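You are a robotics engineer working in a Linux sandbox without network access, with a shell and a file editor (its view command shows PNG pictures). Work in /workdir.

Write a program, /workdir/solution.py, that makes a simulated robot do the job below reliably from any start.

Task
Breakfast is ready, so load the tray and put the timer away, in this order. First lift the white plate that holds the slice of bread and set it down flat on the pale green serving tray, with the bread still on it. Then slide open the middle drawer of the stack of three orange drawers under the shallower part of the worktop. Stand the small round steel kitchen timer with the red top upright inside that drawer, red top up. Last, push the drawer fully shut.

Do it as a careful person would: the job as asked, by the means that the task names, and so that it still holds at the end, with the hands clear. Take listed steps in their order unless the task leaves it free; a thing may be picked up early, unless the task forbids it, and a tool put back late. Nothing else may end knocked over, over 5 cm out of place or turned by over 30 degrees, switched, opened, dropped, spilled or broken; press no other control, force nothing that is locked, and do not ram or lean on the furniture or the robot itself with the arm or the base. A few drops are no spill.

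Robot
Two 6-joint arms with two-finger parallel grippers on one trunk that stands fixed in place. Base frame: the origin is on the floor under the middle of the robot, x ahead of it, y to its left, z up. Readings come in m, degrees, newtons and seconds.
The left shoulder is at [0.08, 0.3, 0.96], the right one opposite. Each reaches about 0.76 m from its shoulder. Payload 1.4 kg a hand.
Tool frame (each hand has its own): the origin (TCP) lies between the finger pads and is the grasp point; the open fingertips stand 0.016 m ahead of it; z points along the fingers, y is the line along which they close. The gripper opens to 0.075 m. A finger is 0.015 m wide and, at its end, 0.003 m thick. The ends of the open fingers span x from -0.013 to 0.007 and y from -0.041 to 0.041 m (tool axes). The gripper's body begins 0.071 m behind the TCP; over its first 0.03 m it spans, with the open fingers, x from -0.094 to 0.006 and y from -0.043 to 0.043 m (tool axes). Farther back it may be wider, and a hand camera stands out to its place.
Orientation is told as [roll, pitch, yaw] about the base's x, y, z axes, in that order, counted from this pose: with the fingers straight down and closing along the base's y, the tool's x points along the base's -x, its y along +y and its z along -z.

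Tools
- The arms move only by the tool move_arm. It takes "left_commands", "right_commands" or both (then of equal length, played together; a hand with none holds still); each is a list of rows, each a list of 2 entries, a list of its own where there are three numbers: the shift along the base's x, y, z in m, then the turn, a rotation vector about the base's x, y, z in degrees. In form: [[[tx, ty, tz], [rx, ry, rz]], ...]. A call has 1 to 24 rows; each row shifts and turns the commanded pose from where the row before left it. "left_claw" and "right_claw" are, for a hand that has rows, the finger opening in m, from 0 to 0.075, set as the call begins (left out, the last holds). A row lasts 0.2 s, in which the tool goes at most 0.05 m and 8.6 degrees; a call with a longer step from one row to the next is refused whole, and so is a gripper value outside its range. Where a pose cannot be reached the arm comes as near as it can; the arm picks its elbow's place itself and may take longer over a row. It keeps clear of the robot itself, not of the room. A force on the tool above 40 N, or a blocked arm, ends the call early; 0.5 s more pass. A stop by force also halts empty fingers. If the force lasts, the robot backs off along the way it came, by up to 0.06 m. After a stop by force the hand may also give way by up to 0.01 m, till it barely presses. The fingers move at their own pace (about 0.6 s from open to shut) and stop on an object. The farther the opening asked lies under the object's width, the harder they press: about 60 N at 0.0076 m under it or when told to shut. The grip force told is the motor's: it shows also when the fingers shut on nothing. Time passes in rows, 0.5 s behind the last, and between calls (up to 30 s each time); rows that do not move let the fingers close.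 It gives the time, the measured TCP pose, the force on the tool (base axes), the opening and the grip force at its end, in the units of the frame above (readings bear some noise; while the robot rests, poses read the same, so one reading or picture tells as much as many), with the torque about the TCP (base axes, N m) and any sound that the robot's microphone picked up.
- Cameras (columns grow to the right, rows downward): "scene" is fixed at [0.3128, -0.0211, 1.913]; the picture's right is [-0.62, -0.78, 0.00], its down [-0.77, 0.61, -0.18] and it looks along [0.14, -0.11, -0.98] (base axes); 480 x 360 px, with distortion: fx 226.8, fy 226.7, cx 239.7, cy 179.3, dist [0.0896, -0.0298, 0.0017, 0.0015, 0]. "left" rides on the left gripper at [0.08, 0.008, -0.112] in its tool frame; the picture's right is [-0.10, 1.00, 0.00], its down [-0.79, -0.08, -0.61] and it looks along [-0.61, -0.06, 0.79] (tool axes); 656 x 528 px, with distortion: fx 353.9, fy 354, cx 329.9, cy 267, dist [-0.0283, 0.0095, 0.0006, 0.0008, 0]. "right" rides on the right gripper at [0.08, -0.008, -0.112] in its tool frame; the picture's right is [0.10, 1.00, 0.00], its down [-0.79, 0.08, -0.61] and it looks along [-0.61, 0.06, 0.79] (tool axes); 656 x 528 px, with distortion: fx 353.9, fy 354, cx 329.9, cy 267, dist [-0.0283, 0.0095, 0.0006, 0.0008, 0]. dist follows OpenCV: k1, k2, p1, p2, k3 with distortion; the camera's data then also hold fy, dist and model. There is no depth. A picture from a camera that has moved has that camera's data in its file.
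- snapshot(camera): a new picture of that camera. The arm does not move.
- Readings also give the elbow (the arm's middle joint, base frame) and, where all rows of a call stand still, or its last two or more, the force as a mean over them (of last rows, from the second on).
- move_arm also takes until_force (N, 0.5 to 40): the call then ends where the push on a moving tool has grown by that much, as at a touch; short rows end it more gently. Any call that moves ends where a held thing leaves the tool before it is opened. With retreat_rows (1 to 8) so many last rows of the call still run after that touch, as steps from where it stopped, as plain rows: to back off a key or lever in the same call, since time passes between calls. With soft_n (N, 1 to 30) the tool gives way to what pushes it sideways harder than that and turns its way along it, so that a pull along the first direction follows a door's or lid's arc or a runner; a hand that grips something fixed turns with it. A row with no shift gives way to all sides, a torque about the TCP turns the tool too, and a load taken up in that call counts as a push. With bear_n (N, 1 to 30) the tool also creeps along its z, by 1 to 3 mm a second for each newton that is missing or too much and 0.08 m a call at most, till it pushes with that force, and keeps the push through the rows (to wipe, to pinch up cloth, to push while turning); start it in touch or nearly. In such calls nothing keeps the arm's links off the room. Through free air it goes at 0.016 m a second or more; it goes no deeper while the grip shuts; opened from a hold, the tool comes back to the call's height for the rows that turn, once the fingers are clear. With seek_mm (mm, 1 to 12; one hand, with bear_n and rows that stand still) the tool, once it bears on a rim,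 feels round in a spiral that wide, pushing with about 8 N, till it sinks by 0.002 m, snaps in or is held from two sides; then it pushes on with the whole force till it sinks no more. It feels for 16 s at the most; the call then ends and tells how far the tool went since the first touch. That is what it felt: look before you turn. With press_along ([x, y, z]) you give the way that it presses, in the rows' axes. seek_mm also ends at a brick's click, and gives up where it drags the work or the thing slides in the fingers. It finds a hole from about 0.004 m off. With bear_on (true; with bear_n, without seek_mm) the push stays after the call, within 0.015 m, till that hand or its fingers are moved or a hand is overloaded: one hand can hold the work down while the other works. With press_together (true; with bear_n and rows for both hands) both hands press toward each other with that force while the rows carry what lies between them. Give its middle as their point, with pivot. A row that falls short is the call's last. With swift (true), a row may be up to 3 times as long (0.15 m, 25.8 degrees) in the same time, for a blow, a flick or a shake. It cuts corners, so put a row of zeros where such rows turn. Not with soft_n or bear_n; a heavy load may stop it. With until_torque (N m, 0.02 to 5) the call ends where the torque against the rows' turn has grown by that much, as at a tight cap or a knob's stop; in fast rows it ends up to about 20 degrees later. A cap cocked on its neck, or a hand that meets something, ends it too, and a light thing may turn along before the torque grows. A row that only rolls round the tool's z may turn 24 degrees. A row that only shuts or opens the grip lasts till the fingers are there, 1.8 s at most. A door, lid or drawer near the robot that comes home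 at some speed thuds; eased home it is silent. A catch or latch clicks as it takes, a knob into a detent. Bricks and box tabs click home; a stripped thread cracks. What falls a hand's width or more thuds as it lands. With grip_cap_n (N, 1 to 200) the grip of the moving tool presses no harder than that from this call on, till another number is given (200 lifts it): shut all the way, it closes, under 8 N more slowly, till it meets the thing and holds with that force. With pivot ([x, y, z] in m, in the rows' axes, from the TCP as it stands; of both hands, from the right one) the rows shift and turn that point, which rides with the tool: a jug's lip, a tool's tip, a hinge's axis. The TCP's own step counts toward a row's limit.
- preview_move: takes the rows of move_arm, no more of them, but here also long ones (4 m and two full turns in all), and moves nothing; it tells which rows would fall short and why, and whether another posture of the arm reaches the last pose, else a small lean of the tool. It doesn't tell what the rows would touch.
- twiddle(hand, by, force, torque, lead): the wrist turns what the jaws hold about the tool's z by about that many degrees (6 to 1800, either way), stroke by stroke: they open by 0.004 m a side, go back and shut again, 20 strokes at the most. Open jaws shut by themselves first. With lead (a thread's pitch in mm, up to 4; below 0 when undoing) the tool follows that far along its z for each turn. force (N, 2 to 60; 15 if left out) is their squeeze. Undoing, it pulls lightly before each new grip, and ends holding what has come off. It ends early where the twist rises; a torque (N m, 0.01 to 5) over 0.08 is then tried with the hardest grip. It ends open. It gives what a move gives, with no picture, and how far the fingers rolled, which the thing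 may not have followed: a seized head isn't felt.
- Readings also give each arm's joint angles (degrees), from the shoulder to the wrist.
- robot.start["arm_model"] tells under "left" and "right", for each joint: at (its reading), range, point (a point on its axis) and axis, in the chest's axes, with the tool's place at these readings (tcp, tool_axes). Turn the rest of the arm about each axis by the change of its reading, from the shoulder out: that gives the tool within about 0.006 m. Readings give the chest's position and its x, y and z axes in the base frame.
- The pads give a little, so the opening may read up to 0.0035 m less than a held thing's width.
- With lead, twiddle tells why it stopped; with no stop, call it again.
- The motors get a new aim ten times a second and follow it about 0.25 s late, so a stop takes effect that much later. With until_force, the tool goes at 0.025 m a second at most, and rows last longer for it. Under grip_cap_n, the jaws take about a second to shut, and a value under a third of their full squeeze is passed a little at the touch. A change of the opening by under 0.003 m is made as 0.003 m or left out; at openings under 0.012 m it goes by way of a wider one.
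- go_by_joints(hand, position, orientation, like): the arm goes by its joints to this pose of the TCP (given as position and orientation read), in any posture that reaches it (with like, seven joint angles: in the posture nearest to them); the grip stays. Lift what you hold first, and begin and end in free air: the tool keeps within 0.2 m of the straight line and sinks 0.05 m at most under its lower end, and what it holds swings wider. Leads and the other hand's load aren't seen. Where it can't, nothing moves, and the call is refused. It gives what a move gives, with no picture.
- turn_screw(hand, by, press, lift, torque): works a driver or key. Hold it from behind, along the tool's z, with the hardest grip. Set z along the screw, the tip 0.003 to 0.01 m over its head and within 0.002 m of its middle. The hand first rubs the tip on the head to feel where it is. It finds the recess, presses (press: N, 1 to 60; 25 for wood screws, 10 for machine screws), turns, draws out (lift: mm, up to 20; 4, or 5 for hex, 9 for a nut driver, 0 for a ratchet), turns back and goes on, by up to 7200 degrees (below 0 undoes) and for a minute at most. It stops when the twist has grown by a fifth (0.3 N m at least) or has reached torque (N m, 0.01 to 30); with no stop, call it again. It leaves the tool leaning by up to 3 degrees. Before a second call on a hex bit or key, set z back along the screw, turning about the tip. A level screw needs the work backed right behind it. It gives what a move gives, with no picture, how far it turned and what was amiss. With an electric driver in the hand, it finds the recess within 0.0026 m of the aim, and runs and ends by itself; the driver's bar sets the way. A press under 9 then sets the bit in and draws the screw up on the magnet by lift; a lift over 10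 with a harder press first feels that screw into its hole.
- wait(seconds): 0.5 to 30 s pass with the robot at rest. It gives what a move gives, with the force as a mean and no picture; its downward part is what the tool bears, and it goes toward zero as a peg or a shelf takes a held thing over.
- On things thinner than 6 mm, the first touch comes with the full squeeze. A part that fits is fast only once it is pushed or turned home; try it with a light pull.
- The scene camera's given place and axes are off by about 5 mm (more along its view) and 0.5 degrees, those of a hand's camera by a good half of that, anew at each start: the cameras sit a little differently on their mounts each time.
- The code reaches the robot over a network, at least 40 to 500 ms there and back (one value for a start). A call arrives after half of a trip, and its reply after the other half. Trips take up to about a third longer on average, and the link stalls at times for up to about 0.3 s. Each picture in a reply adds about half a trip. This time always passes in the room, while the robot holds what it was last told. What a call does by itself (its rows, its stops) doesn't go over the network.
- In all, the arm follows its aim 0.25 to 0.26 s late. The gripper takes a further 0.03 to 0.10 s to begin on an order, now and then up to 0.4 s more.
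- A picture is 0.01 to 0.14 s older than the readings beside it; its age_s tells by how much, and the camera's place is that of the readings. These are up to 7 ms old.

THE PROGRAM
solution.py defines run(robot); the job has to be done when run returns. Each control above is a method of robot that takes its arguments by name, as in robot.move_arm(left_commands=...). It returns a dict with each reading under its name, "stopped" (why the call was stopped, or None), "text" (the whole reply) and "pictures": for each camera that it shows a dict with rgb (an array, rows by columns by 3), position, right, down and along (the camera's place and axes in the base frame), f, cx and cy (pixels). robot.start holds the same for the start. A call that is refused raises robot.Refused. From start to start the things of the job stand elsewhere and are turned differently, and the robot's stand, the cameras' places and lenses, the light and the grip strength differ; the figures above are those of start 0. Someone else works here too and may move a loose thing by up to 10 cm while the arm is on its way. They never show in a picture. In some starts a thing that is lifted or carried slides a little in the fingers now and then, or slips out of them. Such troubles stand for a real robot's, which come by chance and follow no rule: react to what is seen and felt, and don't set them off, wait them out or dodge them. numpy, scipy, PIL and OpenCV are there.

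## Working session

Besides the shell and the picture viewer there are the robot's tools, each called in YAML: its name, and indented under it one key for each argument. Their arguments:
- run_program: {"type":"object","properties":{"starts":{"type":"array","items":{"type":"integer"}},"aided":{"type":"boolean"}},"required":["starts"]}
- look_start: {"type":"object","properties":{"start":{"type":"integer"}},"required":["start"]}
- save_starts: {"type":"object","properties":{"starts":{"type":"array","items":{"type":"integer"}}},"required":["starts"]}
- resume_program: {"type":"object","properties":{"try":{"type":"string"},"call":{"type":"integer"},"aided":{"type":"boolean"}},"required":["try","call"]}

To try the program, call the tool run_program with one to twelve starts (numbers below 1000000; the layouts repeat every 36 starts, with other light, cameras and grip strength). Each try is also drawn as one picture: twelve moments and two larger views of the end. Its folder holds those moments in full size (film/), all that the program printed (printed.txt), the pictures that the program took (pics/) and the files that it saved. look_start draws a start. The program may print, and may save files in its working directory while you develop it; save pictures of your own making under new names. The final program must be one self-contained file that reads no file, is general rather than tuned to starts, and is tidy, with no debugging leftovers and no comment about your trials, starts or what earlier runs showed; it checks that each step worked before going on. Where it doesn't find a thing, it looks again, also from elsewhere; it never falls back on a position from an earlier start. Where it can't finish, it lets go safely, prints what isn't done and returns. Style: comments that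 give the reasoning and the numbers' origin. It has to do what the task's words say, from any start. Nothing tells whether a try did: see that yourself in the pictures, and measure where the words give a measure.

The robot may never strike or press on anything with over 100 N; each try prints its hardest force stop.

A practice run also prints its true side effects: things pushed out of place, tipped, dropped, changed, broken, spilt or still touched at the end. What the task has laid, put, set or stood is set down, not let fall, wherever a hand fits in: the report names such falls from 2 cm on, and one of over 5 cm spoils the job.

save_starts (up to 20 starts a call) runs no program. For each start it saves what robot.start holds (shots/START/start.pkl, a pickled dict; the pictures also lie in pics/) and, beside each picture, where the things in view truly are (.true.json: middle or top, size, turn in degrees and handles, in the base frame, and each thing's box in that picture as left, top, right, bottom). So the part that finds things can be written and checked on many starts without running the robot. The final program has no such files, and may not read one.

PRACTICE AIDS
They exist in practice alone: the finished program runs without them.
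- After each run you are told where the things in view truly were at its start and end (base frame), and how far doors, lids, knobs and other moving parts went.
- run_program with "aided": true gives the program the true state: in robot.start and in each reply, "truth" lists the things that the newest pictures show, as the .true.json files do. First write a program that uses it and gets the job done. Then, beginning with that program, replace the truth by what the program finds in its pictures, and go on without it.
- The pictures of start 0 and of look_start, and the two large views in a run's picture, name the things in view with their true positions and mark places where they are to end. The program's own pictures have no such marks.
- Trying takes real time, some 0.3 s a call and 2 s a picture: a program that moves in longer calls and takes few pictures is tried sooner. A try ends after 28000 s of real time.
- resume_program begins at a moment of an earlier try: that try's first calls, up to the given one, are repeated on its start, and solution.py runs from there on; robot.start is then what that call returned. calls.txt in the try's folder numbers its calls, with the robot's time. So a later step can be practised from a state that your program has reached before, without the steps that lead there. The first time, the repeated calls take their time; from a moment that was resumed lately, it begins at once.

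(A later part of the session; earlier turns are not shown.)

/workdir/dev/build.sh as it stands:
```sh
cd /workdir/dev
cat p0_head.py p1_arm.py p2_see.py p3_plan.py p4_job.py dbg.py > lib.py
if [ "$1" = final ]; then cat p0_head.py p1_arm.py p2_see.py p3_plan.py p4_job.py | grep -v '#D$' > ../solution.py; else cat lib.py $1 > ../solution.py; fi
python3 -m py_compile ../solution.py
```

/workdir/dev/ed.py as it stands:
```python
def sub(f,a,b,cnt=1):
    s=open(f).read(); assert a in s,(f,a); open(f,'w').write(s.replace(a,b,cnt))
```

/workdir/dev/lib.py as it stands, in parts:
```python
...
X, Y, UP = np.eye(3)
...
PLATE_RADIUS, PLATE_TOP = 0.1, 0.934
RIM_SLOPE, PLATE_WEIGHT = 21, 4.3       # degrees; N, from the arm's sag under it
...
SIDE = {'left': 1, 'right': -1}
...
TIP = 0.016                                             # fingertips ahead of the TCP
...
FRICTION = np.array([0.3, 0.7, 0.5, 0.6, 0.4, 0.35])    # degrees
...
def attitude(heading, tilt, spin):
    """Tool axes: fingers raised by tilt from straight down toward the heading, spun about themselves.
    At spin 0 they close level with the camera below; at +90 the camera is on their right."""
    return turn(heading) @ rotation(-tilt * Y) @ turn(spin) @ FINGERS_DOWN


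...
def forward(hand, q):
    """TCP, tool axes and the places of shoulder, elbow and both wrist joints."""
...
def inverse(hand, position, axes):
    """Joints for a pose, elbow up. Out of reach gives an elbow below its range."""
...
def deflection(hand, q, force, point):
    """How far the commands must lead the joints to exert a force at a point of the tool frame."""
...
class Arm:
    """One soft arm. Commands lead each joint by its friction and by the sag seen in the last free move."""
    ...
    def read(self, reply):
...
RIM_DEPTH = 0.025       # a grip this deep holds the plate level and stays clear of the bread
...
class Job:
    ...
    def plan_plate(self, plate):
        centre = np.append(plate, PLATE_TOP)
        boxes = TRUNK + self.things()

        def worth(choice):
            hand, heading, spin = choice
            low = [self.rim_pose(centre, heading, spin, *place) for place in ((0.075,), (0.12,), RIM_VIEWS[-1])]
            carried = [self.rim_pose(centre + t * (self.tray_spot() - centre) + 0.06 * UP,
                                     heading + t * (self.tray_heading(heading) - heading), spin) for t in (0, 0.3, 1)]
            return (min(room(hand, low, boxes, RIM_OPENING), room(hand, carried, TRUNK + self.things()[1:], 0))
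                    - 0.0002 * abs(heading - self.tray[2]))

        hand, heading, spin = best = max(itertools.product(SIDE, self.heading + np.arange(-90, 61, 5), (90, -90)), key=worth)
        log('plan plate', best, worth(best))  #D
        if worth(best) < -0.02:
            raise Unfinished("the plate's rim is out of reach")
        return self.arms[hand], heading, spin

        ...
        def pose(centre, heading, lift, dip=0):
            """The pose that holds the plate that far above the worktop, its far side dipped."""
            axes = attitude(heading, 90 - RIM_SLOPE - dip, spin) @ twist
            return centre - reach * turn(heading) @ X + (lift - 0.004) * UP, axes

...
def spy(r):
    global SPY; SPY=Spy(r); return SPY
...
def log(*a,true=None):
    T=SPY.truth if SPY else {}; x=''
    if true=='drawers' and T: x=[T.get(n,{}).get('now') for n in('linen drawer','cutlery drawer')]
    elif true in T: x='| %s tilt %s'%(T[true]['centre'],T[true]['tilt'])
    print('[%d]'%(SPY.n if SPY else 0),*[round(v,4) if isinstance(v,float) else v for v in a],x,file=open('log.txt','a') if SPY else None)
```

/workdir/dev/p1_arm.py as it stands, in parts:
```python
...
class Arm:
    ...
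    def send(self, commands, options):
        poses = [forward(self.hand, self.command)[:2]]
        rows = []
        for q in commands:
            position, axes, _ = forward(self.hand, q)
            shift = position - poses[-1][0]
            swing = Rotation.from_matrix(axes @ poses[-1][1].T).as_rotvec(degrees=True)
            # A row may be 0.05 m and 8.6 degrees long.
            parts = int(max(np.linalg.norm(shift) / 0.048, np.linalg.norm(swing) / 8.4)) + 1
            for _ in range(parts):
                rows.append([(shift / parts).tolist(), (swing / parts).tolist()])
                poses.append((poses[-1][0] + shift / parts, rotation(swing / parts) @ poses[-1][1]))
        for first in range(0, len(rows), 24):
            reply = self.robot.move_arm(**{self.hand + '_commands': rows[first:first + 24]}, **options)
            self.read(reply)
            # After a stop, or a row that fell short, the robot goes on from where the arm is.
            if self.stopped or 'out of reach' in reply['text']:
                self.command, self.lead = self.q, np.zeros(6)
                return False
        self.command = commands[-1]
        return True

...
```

```bash
cd /workdir/runs; cat 029_start1009/log.txt | cut -c1-250; cat 029_start1009/trace.txt
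```

```text
[0] start [0.5641 0.1141 0.9565] [ 49.3521  49.769   74.0907 -11.4115 -26.5498 -76.4513] | [0.654, 0.143, 0.926] tilt 2
[1] 0.5 lead [0.0009 0.0008 0.0063] 0.0064 ang 1.0517 [0.5644 0.1141 0.9569] [ 0.0182 -0.2658 -0.1529 -0.6505 -0.1651 -0.0672] | [0.654, 0.143, 0.926] tilt 2
[2] 1.0 lead [0.0019 0.0014 0.0128] 0.013 ang 2.1954 [0.5645 0.1142 0.9571] [ 0.0193 -0.5327 -0.2539 -1.4637 -0.338  -0.1902] | [0.654, 0.143, 0.926] tilt 2
[3] 1.5 lead [0.0028 0.0021 0.0191] 0.0194 ang 3.2371 [0.5647 0.1141 0.9575] [ 0.0144 -0.8121 -0.3747 -2.1559 -0.3892 -0.3095] | [0.654, 0.143, 0.926] tilt 2
[4] 2.0 lead [0.0036 0.0022 0.0257] 0.026 ang 4.1954 [0.5649 0.1145 0.9577] [-0.0106 -1.1554 -0.5278 -2.6279 -0.4914 -0.3457] | [0.655, 0.144, 0.926] tilt 2
[5] 2.5 lead [0.0038 0.0025 0.0322] 0.0325 ang 5.3377 [0.5656 0.1146 0.958 ] [ 0.04   -1.5058 -0.4526 -3.5245 -0.71   -0.448 ] | [0.655, 0.144, 0.926] tilt 2
[6] 3.0 lead [0.0043 0.0027 0.038 ] 0.0383 ang 6.4274 [0.5659 0.1148 0.959 ] [ 0.0346 -1.7751 -0.4681 -4.3218 -0.8211 -0.4344] | [0.655, 0.144, 0.926] tilt 2
[7] 3.5 lead [0.0049 0.0032 0.044 ] 0.0444 ang 7.3459 [0.5661 0.1146 0.9598] [ 0.0617 -1.9426 -0.7898 -4.7822 -1.0046 -0.5389] | [0.655, 0.144, 0.926] tilt 2
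[8] STOP stopped in row 3 (right hand): the arm was blocked; the commanded pose is now the measured one 
[8] 4.0 lead [0.0066 0.0021 0.055 ] 0.0554 ang 9.0057 [0.5651 0.1159 0.9556] [ 0.0119 -2.4336 -0.9378 -5.9127 -1.6127 -1.0298] | [0.655, 0.145, 0.925] tilt 1
1 move_arm right 3 t 40.8 p [0.5644, 0.1141, 0.9569] q [49.3, 49.8, 0.0, 74.0, -11.4, 116.6, -76.5] F [-4.8, -6.4, -1.4] w 0.0043
2 move_arm right 3 t 42.1 p [0.5645, 0.1142, 0.9571] q [49.3, 49.8, 0.0, 74.0, -11.5, 116.6, -76.5] F [-4.6, -5.4, -1.5] w 0.0043
3 move_arm right 3 t 43.4 p [0.5647, 0.1141, 0.9575] q [49.3, 49.8, 0.0, 74.0, -11.5, 116.6, -76.5] F [-3.8, -4.2, -1.5] w 0.0043
4 move_arm right 3 t 44.8 p [0.5649, 0.1145, 0.9577] q [49.3, 49.9, 0.0, 73.9, -11.7, 116.7, -76.6] F [-3.6, -3.5, -1.7] w 0.0043
5 move_arm right 3 t 46.1 p [0.5656, 0.1146, 0.958] q [49.3, 50.0, 0.0, 73.7, -11.6, 116.7, -76.6] F [-5.6, -5.2, -2.2] w 0.0043
6 move_arm right 3 t 47.4 p [0.5659, 0.1148, 0.959] q [49.3, 50.0, 0.0, 73.6, -11.7, 116.7, -76.7] F [-3.0, -2.2, -2.6] w 0.0043
7 move_arm right 3 t 48.6 p [0.5661, 0.1146, 0.9598] q [49.3, 50.0, 0.0, 73.6, -11.9, 116.8, -76.8] F [-1.6, -1.3, -3.2] w 0.0043
8 move_arm right 3 t 50.5 p [0.5651, 0.1159, 0.9556] q [49.3, 50.1, 0.0, 73.7, -11.6, 116.2, -76.4] F [-0.9, 1.2, -0.5] w 0.0043
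```

```bash
cd /workdir/dev; cat > e8.py <<'EOF'

def run(robot):
    robot = spy(robot)
    arm = Arm(robot, 'right')
    p0, a0 = arm.position, arm.axes
    reach = PLATE_RADIUS - RIM_DEPTH + TIP * np.cos(np.radians(RIM_SLOPE))
    at = attitude(0, 90 - RIM_SLOPE, 90).T @ (reach * X)
    log('start', arm.position, arm.q, true='side plate')
    base = arm.q.copy()
    st = dict(prev=forward('right', base)[:2])
    def play(name, items, **kw):
        rows = []
        for k, dz, dy in items:
            b = inverse('right', p0 + dz * UP + dy * Y, a0)
            q = b + deflection('right', b, k * UP, at)
            p, a, _ = forward('right', q)
            prev = st['prev']
            rows.append([(p - prev[0]).tolist(), Rotation.from_matrix(a @ prev[1].T).as_rotvec(degrees=True).tolist()])
            st['prev'] = p, a
        r = robot.move_arm(right_commands=rows, **kw)
        arm.read(r)
        log(name, 'lead', (p - arm.position), np.linalg.norm(p - arm.position), 'ang', np.linalg.norm(Rotation.from_matrix(a @ arm.axes.T).as_rotvec(degrees=True)), arm.position, q - arm.q, true='side plate')
        return not arm.stopped
    (play('pre', [(1,0,0),(2,0,0),(3,0,0)]) and
    play('up', [(5.3,0.01,0),(5.3,0.025,0),(5.3,0.035,0),(5.3,0.04,0)]) and
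    play('rest', [(5.3,0.04,0)]*8) and
    play('creep', [(5.3,0.04,-0.001*i) for i in range(1,10)]) and
    play('up more', [(5.3,0.04+0.002*i,-0.01) for i in range(1,10)]))
EOF
bash build.sh e8.py
```

```text
(no output)
```

resume_program:
  try: "028_start1009"
  call: 21
  aided: true

```text
start 1009: the program ran to its end; ended at 43 s after 2 calls; force stops 0; side effects: toast plate is still touched; toast plate doesn't lie flat; picture: runs/030_start1009/film.png
truly, at the start (base frame, m): side plate middle [0.65, 0.14, 0.924], turned -90.0 degrees; serving tray top [0.689, -0.156, 0.917], turned -178.0 degrees; linen drawer middle [0.813, 0.542, 0.535], slid to 0.0 (shut 0.0, open 0.4); dial middle [0.495, 0.24, 0.962], turned to 0.0 degrees (shut 0.0, open 355.0); serving tray middle [0.689, -0.156, 0.923], turned -179.0 degrees; tea drawer middle [0.657, -0.49, 0.767], slid to 0.0 (shut 0.0, open 0.4); slice of bread middle [0.649, 0.14, 0.927]; saucer middle [0.57, -0.65, 0.924], turned -90.0 degrees; tea bag middle [0.57, -0.65, 0.924], turned -90.0 degrees; tea bag middle [0.57, -0.65, 0.932], turned -65.0 degrees; utensil drawer middle [0.657, 0.017, 0.767], slid to 0.0 (shut 0.0, open 0.4)
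truly, at the end (base frame, m): side plate middle [0.651, 0.145, 0.932], turned -88.0 degrees; serving tray top [0.689, -0.156, 0.917], turned -178.0 degrees; linen drawer middle [0.813, 0.542, 0.535], slid to 0.0 (shut 0.0, open 0.4); kitchen timer middle [0.495, 0.24, 0.931], turned -90.0 degrees; slice of bread middle [0.651, 0.145, 0.935]; dial middle [0.495, 0.24, 0.962], turned to 0.0 degrees (shut 0.0, open 355.0); utensil drawer middle [0.657, 0.017, 0.767], slid to 0.0 (shut 0.0, open 0.4); serving tray middle [0.689, -0.156, 0.923], turned -179.0 degrees; kettle switch middle [0.903, -0.137, 0.952], turned to 0.0 degrees (shut 0.0, open 14.0)
truly, parts that move: linen drawer slides from 0 (shut) to 400 (open) mm: 0 at the start, 0 to 0 on the way, 0 at the end; dial turns from 0 (shut) to 355 (open) degrees: 0 at the start, 0 to 0 on the way, 0 at the end; tea drawer slides from 0 (shut) to 400 (open) mm: 0 at the start, 0 to 0 on the way, 0 at the end; utensil drawer slides from 0 (shut) to 400 (open) mm: 0 at the start, 0 to 0 on the way, 0 at the end; kettle switch turns from 0 (shut) to 14 (open) degrees: 0 at the start, 0 to 0 on the way, 0 at the end
```

```bash
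cd /workdir/runs; cat 030_start1009/log.txt | cut -c1-250; cat 030_start1009/trace.txt
```

```text
[0] start [0.5641 0.1141 0.9565] [ 49.3521  49.769   74.0907 -11.4115 -26.5498 -76.4513] | [0.654, 0.143, 0.926] tilt 2
[1] pre lead [0.0054 0.0038 0.0381] 0.0386 ang 6.5189 [0.5648 0.1137 0.9589] [ 0.0283 -1.4146 -1.0616 -4.1989 -0.8382 -0.4861] | [0.654, 0.143, 0.926] tilt 2
[2] STOP stopped in row 4 (right hand): the arm was blocked; the commanded pose is now the measured one 
[2] up lead [0.0081 0.0002 0.0991] 0.0994 ang 15.0333 [0.5633 0.1158 0.9697] [ 0.0036 -4.7496 -2.2125 -8.3945 -2.5931 -1.3001] | [0.651, 0.145, 0.932] tilt 6
1 move_arm right 3 t 40.8 p [0.5648, 0.1137, 0.9589] q [49.3, 49.7, 0.0, 74.1, -11.8, 116.7, -76.7] F [-5.0, -5.3, -2.4] w 0.0043
2 move_arm right 4 t 42.9 p [0.5633, 0.1158, 0.9697] q [49.3, 48.9, 0.0, 70.3, -3.9, 115.7, -76.5] F [1.1, 1.6, -1.8] w 0.0043
```

```bash
cd /workdir/dev; cat > t7.py <<'EOF'
from lib import *
import glob,re,ast
reach = PLATE_RADIUS - RIM_DEPTH + TIP * np.cos(np.radians(RIM_SLOPE))
for d in sorted(glob.glob('/workdir/runs/02[5-8]*')):
    try: L=open(d+'/log.txt').read().split('\n'); T=open(d+'/trace.txt').read().split('\n')
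    except: continue
    pl=[l for l in L if 'plan plate' in l]
    g=[l for l in L if '] grip 0.00' in l]
    if not g: continue
    n=int(g[-1][1:g[-1].index(']')]); spin=90 if ', 90)' in pl[-1] else -90
    t=[x for x in T if x.startswith('%d '%n)][0]
    hand=t.split()[2]; j=ast.literal_eval(re.search(r'q (\[.*?\])',t).group(1)); s=SIDE[hand]
    q=np.array([-s*j[0],j[1],j[3],j[4],s*(j[5]-90),-s*j[6]])
    at = attitude(0, 90 - RIM_SLOPE, spin).T @ (reach * X)
    df=deflection(hand,q,4.3*UP,at)
    p,a,_=forward(hand,q); p2,a2,_=forward(hand,q+df); p3,a3,_=forward(hand,q+df+FRICTION*np.sign(df))
    ang=lambda b:np.linalg.norm(Rotation.from_matrix(b@a.T).as_rotvec(degrees=True))
    print(d[-14:],hand,spin,q.round(),'lead %.3f %.1f fr %.3f %.1f'%(np.linalg.norm(p2-p),ang(a2),np.linalg.norm(p3-p),ang(a3)),df.round(1),sum('blocked' in l for l in L))
EOF
python3 t7.py
```

```text
uns/026_start0 right 90 [  4.  32. 110. -23.  20. -95.] lead 0.064 11.4 fr 0.078 13.3 [ 0.  -2.  -1.5 -7.4  0.6 -1. ] 0
ns/026_start20 right -90 [-14.  20. 130. -32.  31.  75.] lead 0.042 8.6 fr 0.053 10.2 [ 0.  -1.6 -1.3 -6.   1.9  1. ] 0
uns/026_start4 right 90 [  2.  20. 130. -36.  16. -95.] lead 0.061 11.3 fr 0.074 13.3 [ 0.  -1.8 -1.5 -7.7  0.3 -1. ] 0
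/027_start1009 right 90 [ 50.  49.  77. -15. -26. -77.] lead 0.059 9.9 fr 0.073 11.6 [ 0.  -2.2 -1.5 -6.5 -1.4 -1.1] 2
/027_start1010 right 90 [ 26.  44.  94. -27.  -7. -92.] lead 0.067 11.3 fr 0.082 13.1 [ 0.  -2.2 -1.6 -7.6 -0.7 -0.9] 0
/027_start1011 right 90 [-14. -16. 168. -38. -16. -85.] lead 0.045 9.5 fr 0.055 11.3 [ 0.  -1.2 -1.4 -7.1 -1.1 -1. ] 0
/027_start1032 right -90 [ 21.  38.  98. -25.  -0.  90.] lead 0.069 11.6 fr 0.083 13.4 [ 0.  -2.1 -1.6 -7.8  0.4  1. ] 1
/027_start1039 right 90 [  9.  40. 103. -34.  14. -90.] lead 0.069 11.9 fr 0.084 13.8 [ 0.  -2.1 -1.6 -7.9  0.2 -1.1] 0
uns/027_start4 right 90 [  1.  19. 130. -35.  17. -96.] lead 0.061 11.3 fr 0.074 13.3 [ 0.  -1.8 -1.5 -7.7  0.3 -1. ] 0
/028_start1009 right 90 [ 49.  50.  74. -12. -27. -76.] lead 0.059 9.8 fr 0.073 11.5 [ 0.  -2.2 -1.5 -6.5 -1.5 -1.1] 5
/028_start1010 right 90 [ 24.  46.  84. -15.  -4. -90.] lead 0.069 11.3 fr 0.084 13.2 [ 0.  -2.2 -1.6 -7.5 -0.6 -1. ] 0
/028_start1013 right 90 [ 22.  44.  87. -16.   3. -89.] lead 0.070 11.5 fr 0.085 13.4 [ 0.  -2.2 -1.6 -7.6 -0.3 -1. ] 0
/028_start1021 right 90 [  8.  32. 109. -23.   9. -95.] lead 0.065 11.3 fr 0.079 13.2 [ 0.  -2.  -1.6 -7.5 -0.  -1. ] 0
/028_start1032 right 90 [ 30.  37.  97. -23.  -5. -88.] lead 0.067 11.3 fr 0.081 13.1 [ 0.  -2.1 -1.6 -7.6 -0.6 -1. ] 7
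/028_start1043 right -90 [ 18.  29. 113. -25.   1.  88.] lead 0.062 10.9 fr 0.075 12.8 [ 0.  -1.9 -1.5 -7.4  0.6  1. ] 0
```

```bash
cd /workdir/runs; for r in 028_start1013 028_start1010 028_start1032; do echo $r; grep -E "\] (in|grip|lifted|over|low|down|open|STOP) " $r/log.txt | head -14 | cut -c1-200; n=$(grep -E "\] grip 0.00" $r/log.txt | head -1 | sed 's/\[\([0-9]*\)\].*/\1/'); awk -v n=$n '$1>=n && $1<=n+12' $r/trace.txt | cut -c1-170; done
```

```text
028_start1013
[19] in [-1.9175  0.5184 -0.8413] | [0.75, -0.06, 0.924] tilt 0
[20] grip 0.0039 [ 0.6729 -0.0939  0.9305] | [0.753, -0.058, 0.926] tilt 2
[23] lifted 0.0039 [ 0.6722 -0.0933  0.9606] [-0.0661  0.1842 -0.0986  1.0286 -0.2448  0.1681] | [0.751, -0.056, 0.954] tilt 3
[26] over 0.0039 [ 0.699  -0.3997  0.9653] | [0.786, -0.388, 0.962] tilt 2
[28] low 0.0039 [ 0.6995 -0.3973  0.9346] | [0.786, -0.388, 0.929] tilt 3
[29] down 0.0039 [ 0.6978 -0.3999  0.9293] | [0.785, -0.388, 0.928] tilt 1
[30] open 0.014 [ 0.6984 -0.3978  0.9292] | [0.785, -0.388, 0.927] tilt 0
[67] STOP stopped in row 17 (left hand): the force on the tool passed its limit at 48 N (the readings are from after the stop); the commande 
[69] STOP stopped in row 4 (left hand): the force on the tool passed its limit at 40 N (the readings are from after the stop); the commanded 
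[70] STOP stopped in row 8 (left hand): the force on the tool passed its limit at 43 N (the readings are from after the stop); the commanded 
[138] STOP stopped in row 15 (left hand): the force on the tool passed its limit at 49 N (the readings are from after the stop); the commande 
[140] STOP stopped in row 4 (left hand): the force on the tool passed its limit at 40 N (the readings are from after the stop); the commanded 
[141] STOP stopped in row 9 (left hand): the force on the tool passed its limit at 40 N (the readings are from after the stop); the commanded 
20 move_arm right 3 t 40.8 p [0.6729, -0.0939, 0.9305] q [21.7, 43.8, 0.0, 87.3, -15.9, 87.0, -88.7] F [-5.4, -1.9, 0.6] w 0.0039
21 move_arm right 4 t 42.4 p [0.6746, -0.0939, 0.9387] q [21.8, 43.7, 0.0, 90.0, -22.8, 87.5, -89.5] F [2.8, 1.0, -2.8] w 0.0039
22 move_arm right 4 t 44.0 p [0.6755, -0.094, 0.9677] q [21.8, 40.9, 0.0, 87.8, -18.3, 87.7, -89.1] F [0.0, -0.3, -6.2] w 0.0039
23 move_arm right 3 t 45.4 p [0.6722, -0.0933, 0.9606] q [21.8, 40.8, 0.0, 87.7, -15.7, 87.0, -89.7] F [1.4, 1.1, -8.9] w 0.0039
25 move_arm right 24 t 52.3 p [0.6959, -0.3647, 0.965] q [-5.5, 38.4, 0.0, 91.1, -16.7, 76.4, -94.1] F [-7.5, 0.3, -4.2] w 0.0039
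26 move_arm right 4 t 53.9 p [0.699, -0.3997, 0.9653] q [-8.9, 39.9, 0.0, 88.3, -15.1, 74.9, -94.6] F [-5.9, 0.6, -3.4] w 0.0039
28 move_arm right 5 t 56.8 p [0.6995, -0.3973, 0.9346] q [-8.7, 42.9, 0.0, 89.3, -17.6, 75.3, -95.2] F [-1.5, -0.5, -1.3] w 0.0039
29 move_arm right 6 t 59.0 p [0.6978, -0.3999, 0.9293] q [-8.9, 43.3, 0.0, 90.4, -19.8, 75.0, -93.9] F [-3.8, 1.2, -0.5] w 0.0039
30 move_arm right 3 t 61.4 p [0.6984, -0.3978, 0.9292] q [-8.7, 43.3, 0.0, 90.4, -20.0, 75.1, -92.8] F [0.9, -0.3, -0.5] w 0.014
31 move_arm right 6 t 63.3 p [0.6614, -0.4051, 0.9425] q [-10.4, 35.2, 0.0, 101.4, -22.9, 73.4, -93.8] F [5.0, -0.7, -1.6] w 0.014
32 move_arm right 6 t 65.3 p [0.6626, -0.4054, 1.0497] q [-10.5, 26.6, 0.0, 88.7, -1.6, 73.4, -93.8] F [1.8, 0.2, -2.1] w 0.014
028_start1010
[19] in [-0.1002 -0.6905 -4.0189] | [0.751, -0.06, 0.924] tilt 0
[20] grip 0.0045 [ 0.6793 -0.0873  0.9328] | [0.753, -0.058, 0.926] tilt 2
[22] lifted 0.0046 [ 0.6814 -0.0873  0.9719] [ 0.0637  0.0728 -0.3405  1.7231  0.1334  0.0649] | [0.755, -0.058, 0.967] tilt 3
[25] over 0.0042 [ 0.7313 -0.3441  0.9688] | [0.808, -0.34, 0.964] tilt 3
[27] low 0.0042 [ 0.7323 -0.3418  0.9377] | [0.808, -0.341, 0.93] tilt 4
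[28] down 0.0042 [ 0.732  -0.3428  0.9295] | [0.809, -0.341, 0.928] tilt 1
[29] open 0.0142 [ 0.7338 -0.3428  0.9335] | [0.809, -0.342, 0.927] tilt 0
[132] grip 0.0596 [0.604  0.027  0.9364] | [0.593, 0.037, 0.931] tilt 0
20 move_arm right 3 t 37.7 p [0.6793, -0.0873, 0.9328] q [23.8, 46.3, 0.0, 83.5, -14.9, 94.1, -90.5] F [-3.7, -0.5, 0.6] w 0.0045
21 move_arm right 4 t 39.2 p [0.681, -0.0856, 0.9443] q [24.1, 46.1, 0.0, 86.3, -22.8, 94.9, -91.5] F [1.0, 0.8, -5.7] w 0.0046
22 move_arm right 4 t 40.6 p [0.6814, -0.0873, 0.9719] q [23.9, 43.3, 0.0, 84.6, -18.5, 94.5, -91.3] F [-4.9, -2.3, -6.4] w 0.0046
24 move_arm right 24 t 47.3 p [0.7333, -0.3402, 0.9742] q [0.0, 46.0, 0.0, 77.9, -13.2, 88.7, -93.4] F [-7.4, 0.6, -3.8] w 0.0042
25 move_arm right 3 t 48.6 p [0.7313, -0.3441, 0.9688] q [-0.4, 46.0, 0.0, 79.2, -14.7, 88.3, -93.2] F [2.3, 0.7, -1.3] w 0.0042
27 move_arm right 5 t 51.3 p [0.7323, -0.3418, 0.9377] q [-0.1, 49.1, 0.0, 79.2, -15.5, 88.9, -93.6] F [-4.8, 0.0, -2.2] w 0.0042
28 move_arm right 5 t 53.0 p [0.732, -0.3428, 0.9295] q [-0.2, 49.8, 0.0, 79.5, -16.5, 88.6, -92.5] F [0.3, 0.2, 2.2] w 0.0042
29 move_arm right 3 t 54.4 p [0.7338, -0.3428, 0.9335] q [-0.3, 49.8, 0.0, 79.6, -17.7, 88.6, -92.5] F [-1.1, 0.2, 3.1] w 0.0142
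30 move_arm right 6 t 56.3 p [0.6969, -0.3436, 0.9457] q [-0.3, 41.0, 0.0, 92.6, -21.9, 88.5, -92.9] F [4.6, 0.3, -1.3] w 0.0142
31 move_arm right 6 t 58.1 p [0.6966, -0.3435, 1.0488] q [-0.4, 33.0, 0.0, 80.7, -1.5, 88.5, -92.9] F [-5.5, 0.3, -3.6] w 0.0142
32 move_arm right 24 t 63.6 p [0.2498, -0.6256, 1.0246] q [-56.7, -8.3, 0.0, 111.9, 31.5, 89.9, -27.4] F [0.2, 0.5, 0.2] w 0.0142
028_start1032
[19] in [-0.6239 -2.1714 -0.9043] | [0.7, -0.01, 0.924] tilt 0
[20] grip 0.0043 [ 0.6208 -0.0416  0.9496] | [0.703, -0.008, 0.927] tilt 4
[21] STOP stopped in row 4 (right hand): the arm was blocked; the commanded pose is now the measured one 
[22] STOP stopped in row 5 (right hand): the arm was blocked; the commanded pose is now the measured one 
[23] STOP stopped in row 4 (right hand): the arm was blocked; the commanded pose is now the measured one 
[24] STOP stopped in row 3 (right hand): the arm was blocked; the commanded pose is now the measured one 
[25] STOP stopped in row 4 (right hand): the arm was blocked; the commanded pose is now the measured one 
[26] STOP stopped in row 4 (right hand): the arm was blocked; the commanded pose is now the measured one 
[27] STOP stopped in row 6 (right hand): the arm was blocked; the commanded pose is now the measured one 
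20 move_arm right 3 t 35.1 p [0.6208, -0.0416, 0.9496] q [30.1, 37.4, 0.0, 97.4, -22.7, 94.7, -88.1] F [-4.8, -1.5, 0.3] w 0.0043
21 move_arm right 4 t 37.0 p [0.6174, -0.042, 0.9457] q [30.2, 37.6, 0.0, 100.4, -28.4, 94.5, -87.7] F [-0.8, -0.4, -0.2] w 0.0043
22 move_arm right 5 t 39.1 p [0.619, -0.0441, 0.9574] q [30.0, 36.0, 0.0, 97.4, -20.8, 94.8, -88.3] F [0.7, -0.5, 0.0] w 0.0041
23 move_arm right 4 t 40.9 p [0.6281, -0.0357, 0.9742] q [30.2, 36.9, 0.0, 95.5, -24.1, 94.5, -88.3] F [0.4, 0.3, -1.2] w 0.0041
24 move_arm right 3 t 42.7 p [0.6269, -0.0405, 0.9747] q [29.9, 36.3, 0.0, 96.4, -24.3, 94.8, -88.4] F [0.3, 0.3, -1.4] w 0.0041
25 move_arm right 4 t 44.5 p [0.6334, -0.037, 0.9859] q [29.7, 36.4, 0.0, 90.2, -15.0, 94.2, -87.8] F [-0.9, 1.2, -0.8] w 0.0043
26 move_arm right 4 t 46.4 p [0.6276, -0.0388, 0.9872] q [29.9, 35.1, 0.0, 92.3, -15.8, 94.5, -88.3] F [-0.7, -0.4, -1.8] w 0.0043
27 move_arm right 6 t 48.7 p [0.6261, -0.0385, 0.9584] q [30.1, 37.7, 0.0, 95.5, -22.1, 94.6, -87.8] F [0.3, 0.2, -1.5] w 0.0041
28 move_arm right 10 t 51.2 p [0.6217, -0.0396, 0.9508] q [30.2, 37.9, 0.0, 98.1, -25.7, 94.7, -87.9] F [0.1, -1.1, -1.4] w 0.0041
29 move_arm right 3 t 52.4 p [0.6237, -0.0386, 0.9568] q [30.2, 37.9, 0.0, 98.1, -27.2, 94.7, -88.1] F [0.2, 0.0, -1.6] w 0.0162
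30 move_arm right 6 t 54.1 p [0.5989, -0.0499, 1.014] q [30.7, 28.5, 0.0, 107.0, -34.7, 95.8, -88.0] F [4.5, 1.5, -0.7] w 0.0162
31 move_arm right 4 t 55.5 p [0.6091, -0.0443, 1.0963] q [30.7, 25.2, 0.0, 99.4, -31.9, 95.9, -88.2] F [1.1, -1.3, -3.0] w 0.0162
32 move_arm right 24 t 60.9 p [0.3707, -0.5493, 1.0425] q [-30.0, -8.0, 0.0, 113.5, 22.6, 103.3, -31.8] F [2.8, -0.5, 0.1] w 0.0162
```

```bash
cd /workdir/dev; python3 - <<'EOF'
s=open('e8.py').read()
i=s.index("    (play('pre'")
s=s[:i]+'''    for it in [(2,0,0),(3.5,0,0),(4.5,0,0),(5.3,0.0,0),(5.3,0.01,0),(5.3,0.025,0),(5.3,0.04,0)]:
        if not play(str(it), [it]): return
    (play('rest', [(5.3,0.04,0)]*8) and
    play('creep', [(5.3,0.04,-0.001*i) for i in range(1,10)]) and
    play('up more', [(5.3,0.04+0.002*i,-0.01) for i in range(1,10)]))
'''
open('e8.py','w').write(s)
EOF
bash build.sh e8.py
```

```text
(no output)
```

resume_program:
  try: "028_start1009"
  call: 21
  aided: true

```text
start 1009: the program ran to its end; ended at 47 s after 7 calls; force stops 0; side effects: toast plate is still touched; toast plate doesn't lie flat; picture: runs/031_start1009/film.png
truly, at the start (base frame, m): side plate middle [0.65, 0.14, 0.924], turned -90.0 degrees; serving tray top [0.689, -0.156, 0.917], turned -178.0 degrees; linen drawer middle [0.813, 0.542, 0.535], slid to 0.0 (shut 0.0, open 0.4); dial middle [0.495, 0.24, 0.962], turned to 0.0 degrees (shut 0.0, open 355.0); serving tray middle [0.689, -0.156, 0.923], turned -179.0 degrees; tea drawer middle [0.657, -0.49, 0.767], slid to 0.0 (shut 0.0, open 0.4); slice of bread middle [0.649, 0.14, 0.927]; saucer middle [0.57, -0.65, 0.924], turned -90.0 degrees; tea bag middle [0.57, -0.65, 0.924], turned -90.0 degrees; tea bag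 middle [0.57, -0.65, 0.932], turned -65.0 degrees; utensil drawer middle [0.657, 0.017, 0.767], slid to 0.0 (shut 0.0, open 0.4)
truly, at the end (base frame, m): side plate middle [0.652, 0.145, 0.931], turned -88.0 degrees; serving tray top [0.689, -0.156, 0.917], turned -178.0 degrees; linen drawer middle [0.813, 0.542, 0.535], slid to 0.0 (shut 0.0, open 0.4); kitchen timer middle [0.495, 0.24, 0.931], turned -90.0 degrees; slice of bread middle [0.652, 0.145, 0.934]; dial middle [0.495, 0.24, 0.962], turned to 0.0 degrees (shut 0.0, open 355.0); utensil drawer middle [0.657, 0.017, 0.767], slid to 0.0 (shut 0.0, open 0.4); serving tray middle [0.689, -0.156, 0.923], turned -179.0 degrees; kettle switch middle [0.903, -0.137, 0.952], turned to 0.0 degrees (shut 0.0, open 14.0)
truly, parts that move: linen drawer slides from 0 (shut) to 400 (open) mm: 0 at the start, 0 to 0 on the way, 0 at the end; dial turns from 0 (shut) to 355 (open) degrees: 0 at the start, 0 to 0 on the way, 0 at the end; tea drawer slides from 0 (shut) to 400 (open) mm: 0 at the start, 0 to 0 on the way, 0 at the end; utensil drawer slides from 0 (shut) to 400 (open) mm: 0 at the start, 0 to 0 on the way, 0 at the end; kettle switch turns from 0 (shut) to 14 (open) degrees: 0 at the start, 0 to 0 on the way, 0 at the end
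```

```bash
cd /workdir/runs; cat 031_start1009/log.txt | cut -c1-250; cat 031_start1009/trace.txt
```

```text
[0] start [0.5641 0.1141 0.9565] [ 49.3521  49.769   74.0907 -11.4115 -26.5498 -76.4513] | [0.654, 0.143, 0.926] tilt 2
[1] (2, 0, 0) lead [0.0042 0.0027 0.0256] 0.0261 ang 4.4185 [0.5643 0.114  0.9578] [-0.0212 -0.9766 -0.6541 -2.9091 -0.4951 -0.358 ] | [0.654, 0.143, 0.926] tilt 2
[2] (3.5, 0, 0) lead [0.0055 0.0043 0.0437] 0.0442 ang 7.4282 [0.5655 0.1135 0.9601] [ 0.0747 -1.6712 -1.1172 -4.8515 -0.9468 -0.6242] | [0.654, 0.144, 0.926] tilt 3
[3] (4.5, 0, 0) lead [0.005  0.0012 0.0479] 0.0482 ang 8.0165 [0.5673 0.1169 0.9695] [-0.0431 -2.2004 -0.635  -5.3746 -1.0948 -0.6345] | [0.658, 0.146, 0.938] tilt 1
[4] (5.3, 0.0, 0) lead [0.0033 0.0009 0.0525] 0.0526 ang 8.322 [0.5699 0.1173 0.9759] [ 0.105  -2.5526 -0.7711 -5.176  -1.3671 -0.6354] | [0.66, 0.148, 0.946] tilt 1
[5] (5.3, 0.01, 0) lead [ 0.0026 -0.0003  0.0593] 0.0594 ang 8.3313 [0.5702 0.118  0.9792] [ 0.0802 -3.2887 -1.0394 -4.185  -1.3436 -0.6442] | [0.66, 0.149, 0.948] tilt 1
[6] (5.3, 0.025, 0) lead [ 0.0014 -0.0009  0.0678] 0.0678 ang 9.0125 [0.5707 0.1178 0.9859] [ 0.1475 -3.9606 -1.268  -3.9643 -1.457  -0.64  ] | [0.66, 0.149, 0.954] tilt 1
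[7] STOP stopped in row 1 (right hand): the arm was blocked; the commanded pose is now the measured one 
[7] (5.3, 0.04, 0) lead [0.0076 0.0006 0.0995] 0.0998 ang 15.2409 [0.5638 0.1154 0.9693] [ 0.0537 -4.875  -1.905  -8.8128 -2.5574 -1.3299] | [0.652, 0.145, 0.931] tilt 6
1 move_arm right 1 t 40.4 p [0.5643, 0.114, 0.9578] q [49.3, 49.7, 0.0, 74.1, -11.6, 116.7, -76.6] F [-6.5, -7.4, -2.4] w 0.0043
2 move_arm right 1 t 41.3 p [0.5655, 0.1135, 0.9601] q [49.2, 49.6, 0.0, 74.0, -11.8, 116.7, -76.7] F [-6.3, -6.6, -5.0] w 0.0043
3 move_arm right 1 t 42.5 p [0.5673, 0.1169, 0.9695] q [49.4, 49.6, 0.0, 73.3, -13.0, 116.9, -77.0] F [-8.1, -10.4, -3.1] w 0.0043
4 move_arm right 1 t 43.4 p [0.5699, 0.1173, 0.9759] q [49.3, 49.6, 0.0, 73.1, -14.4, 117.0, -77.1] F [-3.7, -4.5, -4.2] w 0.0043
5 move_arm right 1 t 44.4 p [0.5702, 0.118, 0.9792] q [49.2, 49.5, 0.0, 72.5, -13.6, 117.0, -77.1] F [-3.4, -4.1, -5.6] w 0.0043
6 move_arm right 1 t 45.2 p [0.5707, 0.1178, 0.9859] q [49.2, 49.2, 0.0, 71.0, -11.0, 117.0, -77.1] F [-5.7, -6.8, -6.6] w 0.0043
7 move_arm right 1 t 46.7 p [0.5638, 0.1154, 0.9693] q [49.3, 49.1, 0.0, 69.8, -3.4, 115.8, -76.4] F [0.6, 1.1, -1.7] w 0.0043
```

```bash
cd /workdir/dev; python3 - <<'EOF'
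from ed import sub
sub('p1_arm.py',"""            self.read(reply)
            # After a stop""","""            self.read(reply)
            lag(self, poses[min(first + 24, len(rows))], commands[-1])  #D
            # After a stop""")
open('dbg.py','a').write('''
def lag(arm,pose,q):
    d=pose[0]-arm.position
    print('   lag %.3f'%np.linalg.norm(d),d.round(3),'ang %.1f'%np.linalg.norm(Rotation.from_matrix(pose[1]@arm.axes.T).as_rotvec(degrees=True)),(q-arm.q).round(1),arm.stopped and 'STOP',file=open('trace.txt','a'))
''')
EOF
cat > e8.py <<'EOF'

def deliver(self, arm, heading, spin, twist, error):
    p0, a0 = arm.position, arm.axes
    reach = PLATE_RADIUS - RIM_DEPTH + TIP * np.cos(np.radians(RIM_SLOPE))
    at = attitude(0, 90 - RIM_SLOPE, spin).T @ (reach * X)
    log('start', arm.position, arm.q, arm.sag, true='side plate')
    def play(name, items, **kw):
        cmds = []
        for k, dz, dy in items:
            b = inverse(arm.hand, p0 + dz * UP + dy * Y, a0)
            cmds.append(b + deflection(arm.hand, b, k * UP, at) + arm.sag)
        arm.send(cmds, kw)
        log(name, arm.position, true='side plate')
        if arm.stopped: raise SystemExit
    play('up', [(1.5,0,0),(3,0,0),(4.5,0.005,0),(5,0.015,0),(5,0.03,0),(5,0.045,0),(5,0.055,0),(5,0.06,0),(4.3,0.06,0),(3.6,0.06,0),(3.3,0.055,0)])
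    play('rest', [(3.3,0.055,0)]*8)
    for k in (3.6,3.9,4.2,4.5,4.8,5.1,5.4,5.7):
        play('k %.1f'%k, [(k,0.055,0)]*5)
    for dz in (0.065,0.075,0.085):
        play('dz %.3f'%dz, [(k,dz,0)]*5)
    raise SystemExit
Job.deliver_plate = deliver
run0 = run
def run(robot):
    try: run0(robot)
    except SystemExit: pass
EOF
bash build.sh e8.py
```

```text
(no output)
```

run_program:
  starts: [1009,1013]
  aided: true

```text
start 1009: the program ran to its end; ended at 39 s after 22 calls; force stops 0; side effects: toast plate is still touched; toast plate doesn't lie flat; picture: runs/032_start1009/film.png
truly, at the start (base frame, m): side plate middle [0.65, 0.14, 0.924], turned -90.0 degrees; serving tray top [0.689, -0.156, 0.917], turned -178.0 degrees; linen drawer middle [0.813, 0.542, 0.535], slid to 0.0 (shut 0.0, open 0.4); dial middle [0.495, 0.24, 0.962], turned to 0.0 degrees (shut 0.0, open 355.0); serving tray middle [0.689, -0.156, 0.923], turned -179.0 degrees; tea drawer middle [0.657, -0.49, 0.767], slid to 0.0 (shut 0.0, open 0.4); slice of bread middle [0.649, 0.14, 0.927]; saucer middle [0.57, -0.65, 0.924], turned -90.0 degrees; tea bag middle [0.57, -0.65, 0.924], turned -90.0 degrees; tea bag middle [0.57, -0.65, 0.932], turned -65.0 degrees; utensil drawer middle [0.657, 0.017, 0.767], slid to 0.0 (shut 0.0, open 0.4)
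truly, at the end (base frame, m): side plate middle [0.643, 0.138, 0.932], turned -88.0 degrees; serving tray top [0.689, -0.156, 0.917], turned -178.0 degrees; linen drawer middle [0.813, 0.542, 0.535], slid to 0.0 (shut 0.0, open 0.4); kitchen timer middle [0.495, 0.24, 0.931], turned -90.0 degrees; slice of bread middle [0.643, 0.138, 0.935]; dial middle [0.495, 0.24, 0.962], turned to 0.0 degrees (shut 0.0, open 355.0); utensil drawer middle [0.657, 0.017, 0.767], slid to 0.0 (shut 0.0, open 0.4); serving tray middle [0.689, -0.156, 0.923], turned -179.0 degrees; kettle switch middle [0.903, -0.137, 0.952], turned to 0.0 degrees (shut 0.0, open 14.0)
truly, parts that move: linen drawer slides from 0 (shut) to 400 (open) mm: 0 at the start, 0 to 0 on the way, 0 at the end; dial turns from 0 (shut) to 355 (open) degrees: 0 at the start, 0 to 0 on the way, 0 at the end; tea drawer slides from 0 (shut) to 400 (open) mm: 0 at the start, 0 to 0 on the way, 0 at the end; utensil drawer slides from 0 (shut) to 400 (open) mm: 0 at the start, 0 to 0 on the way, 0 at the end; kettle switch turns from 0 (shut) to 14 (open) degrees: 0 at the start, 0 to 0 on the way, 0 at the end

start 1013: the program ran to its end; ended at 56 s after 30 calls; force stops 0; side effects: toast plate is still touched; toast plate doesn't lie flat; toast plate does not stay where it was left; picture: runs/032_start1013/film.png
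truly, at the start (base frame, m): side plate middle [0.75, -0.06, 0.924], turned -90.0 degrees; serving tray top [0.75, -0.387, 0.917], turned 8.0 degrees; linen drawer middle [0.913, 0.342, 0.535], slid to 0.0 (shut 0.0, open 0.4); kitchen timer middle [0.595, 0.04, 0.931], turned -90.0 degrees; dial middle [0.595, 0.04, 0.962], turned to 0.0 degrees (shut 0.0, open 355.0); serving tray middle [0.75, -0.387, 0.923], turned 7.0 degrees; utensil drawer middle [0.757, -0.183, 0.767], slid to 0.0 (shut 0.0, open 0.4); slice of bread middle [0.749, -0.06, 0.927]
truly, at the end (base frame, m): side plate middle [0.742, -0.06, 0.94], turned -89.0 degrees; serving tray top [0.75, -0.387, 0.917], turned 8.0 degrees; linen drawer middle [0.913, 0.342, 0.535], slid to 0.0 (shut 0.0, open 0.4); kitchen timer middle [0.595, 0.04, 0.931], turned -90.0 degrees; slice of bread middle [0.743, -0.059, 0.943]; dial middle [0.595, 0.04, 0.962], turned to 0.0 degrees (shut 0.0, open 355.0); utensil drawer middle [0.757, -0.183, 0.767], slid to 0.0 (shut 0.0, open 0.4); serving tray middle [0.75, -0.387, 0.923], turned 7.0 degrees; kettle switch middle [1.003, -0.337, 0.952], turned to 0.0 degrees (shut 0.0, open 14.0)
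truly, parts that move: linen drawer slides from 0 (shut) to 400 (open) mm: 0 at the start, 0 to 0 on the way, 0 at the end; dial turns from 0 (shut) to 355 (open) degrees: 0 at the start, 0 to 0 on the way, 0 at the end; utensil drawer slides from 0 (shut) to 400 (open) mm: 0 at the start, 0 to 0 on the way, 0 at the end; kettle switch turns from 0 (shut) to 14 (open) degrees: 0 at the start, 0 to 0 on the way, 0 at the end
```

```bash
cd /workdir/runs; for r in 032_start1009 032_start1013; do grep -A30 "start \[" $r/log.txt | cut -c1-200; awk '$1>=19 && $1!="lag"{f=1} f' $r/trace.txt | grep -A60 -m1 "w 0.00" | cut -c1-140; done
```

```text
[21] start [0.5633 0.1137 0.9563] [ 49.3801  49.5753  74.4812 -11.6119 -26.5424 -76.3494] [-0.0119 -0.0518  0.214  -0.2871  0.0662  0.2257] | [0.654, 0.142, 0.926] tilt 2
[22] STOP stopped in row 11 (right hand): the arm was blocked; the commanded pose is now the measured one 
[22] up [0.5553 0.111  0.9749] | [0.643, 0.138, 0.932] tilt 10
21 move_arm right 3 t 35.5 p [0.5633, 0.1137, 0.9563] q [49.4, 49.6, 0.0, 74.5, -11.7, 116.6, -76.3] F [-4.5, -4.0, 0.5] w 0.0046
   lag 0.004 [0.003 0.001 0.002] ang 0.9 [-0.2  0.4 -0.5 -0.8  0.2 -0.2] None
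22 move_arm right 11 t 39.0 p [0.5553, 0.111, 0.9749] q [49.5, 47.1, 0.0, 69.1, 3.2, 115.1, -75.7] F [0.3, 0.7, 0.0] w 0.0046
   lag 0.082 [0.013 0.004 0.081] ang 14.6 [ -0.1  -3.   -1.7 -10.2  -2.5  -1.3] STOP
[20] start [ 0.6728 -0.0933  0.9326] [ 21.8732  43.6488  86.819  -14.9571   2.6431 -88.9342] [ 0.0155 -0.071  -0.1239 -0.0474  0.1305  0.2304] | [0.754, -0.058, 0.927] tilt 3
[21] up [ 0.6727 -0.0937  0.9851] | [0.752, -0.056, 0.975] tilt 4
[22] rest [ 0.6725 -0.0936  0.985 ] | [0.752, -0.056, 0.974] tilt 4
[23] k 3.6 [ 0.6727 -0.0939  0.9852] | [0.752, -0.056, 0.974] tilt 4
[24] k 3.9 [ 0.6729 -0.0933  0.9862] | [0.752, -0.056, 0.976] tilt 4
[25] k 4.2 [ 0.6737 -0.0933  0.9882] | [0.753, -0.056, 0.978] tilt 3
[26] k 4.5 [ 0.6743 -0.093   0.9898] | [0.754, -0.055, 0.981] tilt 3
[27] k 4.8 [ 0.6757 -0.0924  0.9933] | [0.755, -0.055, 0.985] tilt 3
[28] k 5.1 [ 0.6768 -0.0926  0.9949] | [0.756, -0.054, 0.987] tilt 2
[29] k 5.4 [ 0.6771 -0.0923  0.997 ] | [0.757, -0.054, 0.99] tilt 2
[30] STOP stopped in row 5 (right hand): the arm was blocked; the commanded pose is now the measured one 
[30] k 5.7 [ 0.6639 -0.0971  0.9576] | [0.743, -0.06, 0.94] tilt 9
20 move_arm right 3 t 36.3 p [0.6728, -0.0933, 0.9326] q [21.8, 43.7, 0.0, 86.8, -15.0, 87.4, -88.9] F [-5.1, -2.2, -0.2] w 0.0039
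   lag 0.005 [0.003 0.005 0.001] ang 0.8 [ 0.2  0.7 -0.9 -0.5  0.2 -0. ] None
21 move_arm right 11 t 39.3 p [0.6727, -0.0937, 0.9851] q [21.8, 39.1, 0.0, 81.3, -4.5, 87.3, -88.9] F [4.4, 1.8, -1.7] w 0.0039
   lag 0.058 [0.011 0.004 0.057] ang 9.6 [ 0.1 -1.9 -1.2 -6.4 -0.2 -0.6] None
22 move_arm right 8 t 41.7 p [0.6725, -0.0936, 0.985] q [21.8, 39.1, 0.0, 81.4, -4.4, 87.3, -88.9] F [3.1, 0.2, -3.7] w 0.0039
   lag 0.058 [0.011 0.004 0.057] ang 9.6 [ 0.1 -1.9 -1.3 -6.3 -0.2 -0.6] None
23 move_arm right 5 t 43.5 p [0.6727, -0.0939, 0.9852] q [21.8, 39.1, 0.0, 81.4, -4.5, 87.3, -88.9] F [2.9, 0.3, -3.2] w 0.0039
   lag 0.063 [0.011 0.005 0.062] ang 10.4 [ 0.1 -2.1 -1.4 -6.9 -0.3 -0.6] None
24 move_arm right 5 t 45.2 p [0.6729, -0.0933, 0.9862] q [21.8, 39.1, 0.0, 81.3, -4.7, 87.3, -88.8] F [0.8, 1.1, -4.5] w 0.0039
   lag 0.067 [0.012 0.004 0.066] ang 11.0 [ 0.  -2.2 -1.4 -7.3 -0.3 -0.8] None
25 move_arm right 5 t 47.0 p [0.6737, -0.0933, 0.9882] q [21.8, 39.1, 0.0, 81.4, -5.2, 87.3, -88.8] F [3.1, 0.9, -3.8] w 0.0039
   lag 0.070 [0.011 0.004 0.069] ang 11.3 [ 0.1 -2.3 -1.6 -7.3 -0.3 -0.8] None
26 move_arm right 5 t 48.8 p [0.6743, -0.093, 0.9898] q [21.8, 39.1, 0.0, 81.3, -5.5, 87.3, -88.9] F [2.5, 0.5, -4.6] w 0.0039
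   lag 0.073 [0.011 0.004 0.072] ang 11.7 [ 0.1 -2.5 -1.7 -7.4 -0.3 -0.9] None
27 move_arm right 5 t 50.5 p [0.6757, -0.0924, 0.9933] q [21.8, 39.1, 0.0, 81.3, -6.3, 87.3, -88.9] F [1.5, 0.6, -4.9] w 0.0039
   lag 0.074 [0.01  0.004 0.073] ang 11.7 [ 0.  -2.6 -1.8 -7.3 -0.3 -1. ] None
28 move_arm right 5 t 52.3 p [0.6768, -0.0926, 0.9949] q [21.8, 39.0, 0.0, 81.3, -6.7, 87.3, -88.9] F [2.0, 0.2, -5.4] w 0.0039
   lag 0.078 [0.009 0.004 0.077] ang 12.0 [ 0.1 -2.8 -1.9 -7.3 -0.3 -1. ] None
29 move_arm right 5 t 54.1 p [0.6771, -0.0923, 0.997] q [21.8, 39.0, 0.0, 81.3, -7.0, 87.3, -88.9] F [0.5, 0.5, -6.0] w 0.0039
   lag 0.080 [0.009 0.004 0.08 ] ang 12.6 [ 0.1 -2.9 -1.9 -7.6 -0.3 -1.1] None
30 move_arm right 5 t 56.4 p [0.6639, -0.0971, 0.9576] q [21.8, 40.0, 0.0, 81.9, -0.9, 87.1, -88.4] F [-0.7, 0.0, -1.6] w 0.0039
   lag 0.126 [0.023 0.009 0.124] ang 21.1 [  0.1  -4.   -2.9 -14.1  -0.6  -1.7] STOP
```

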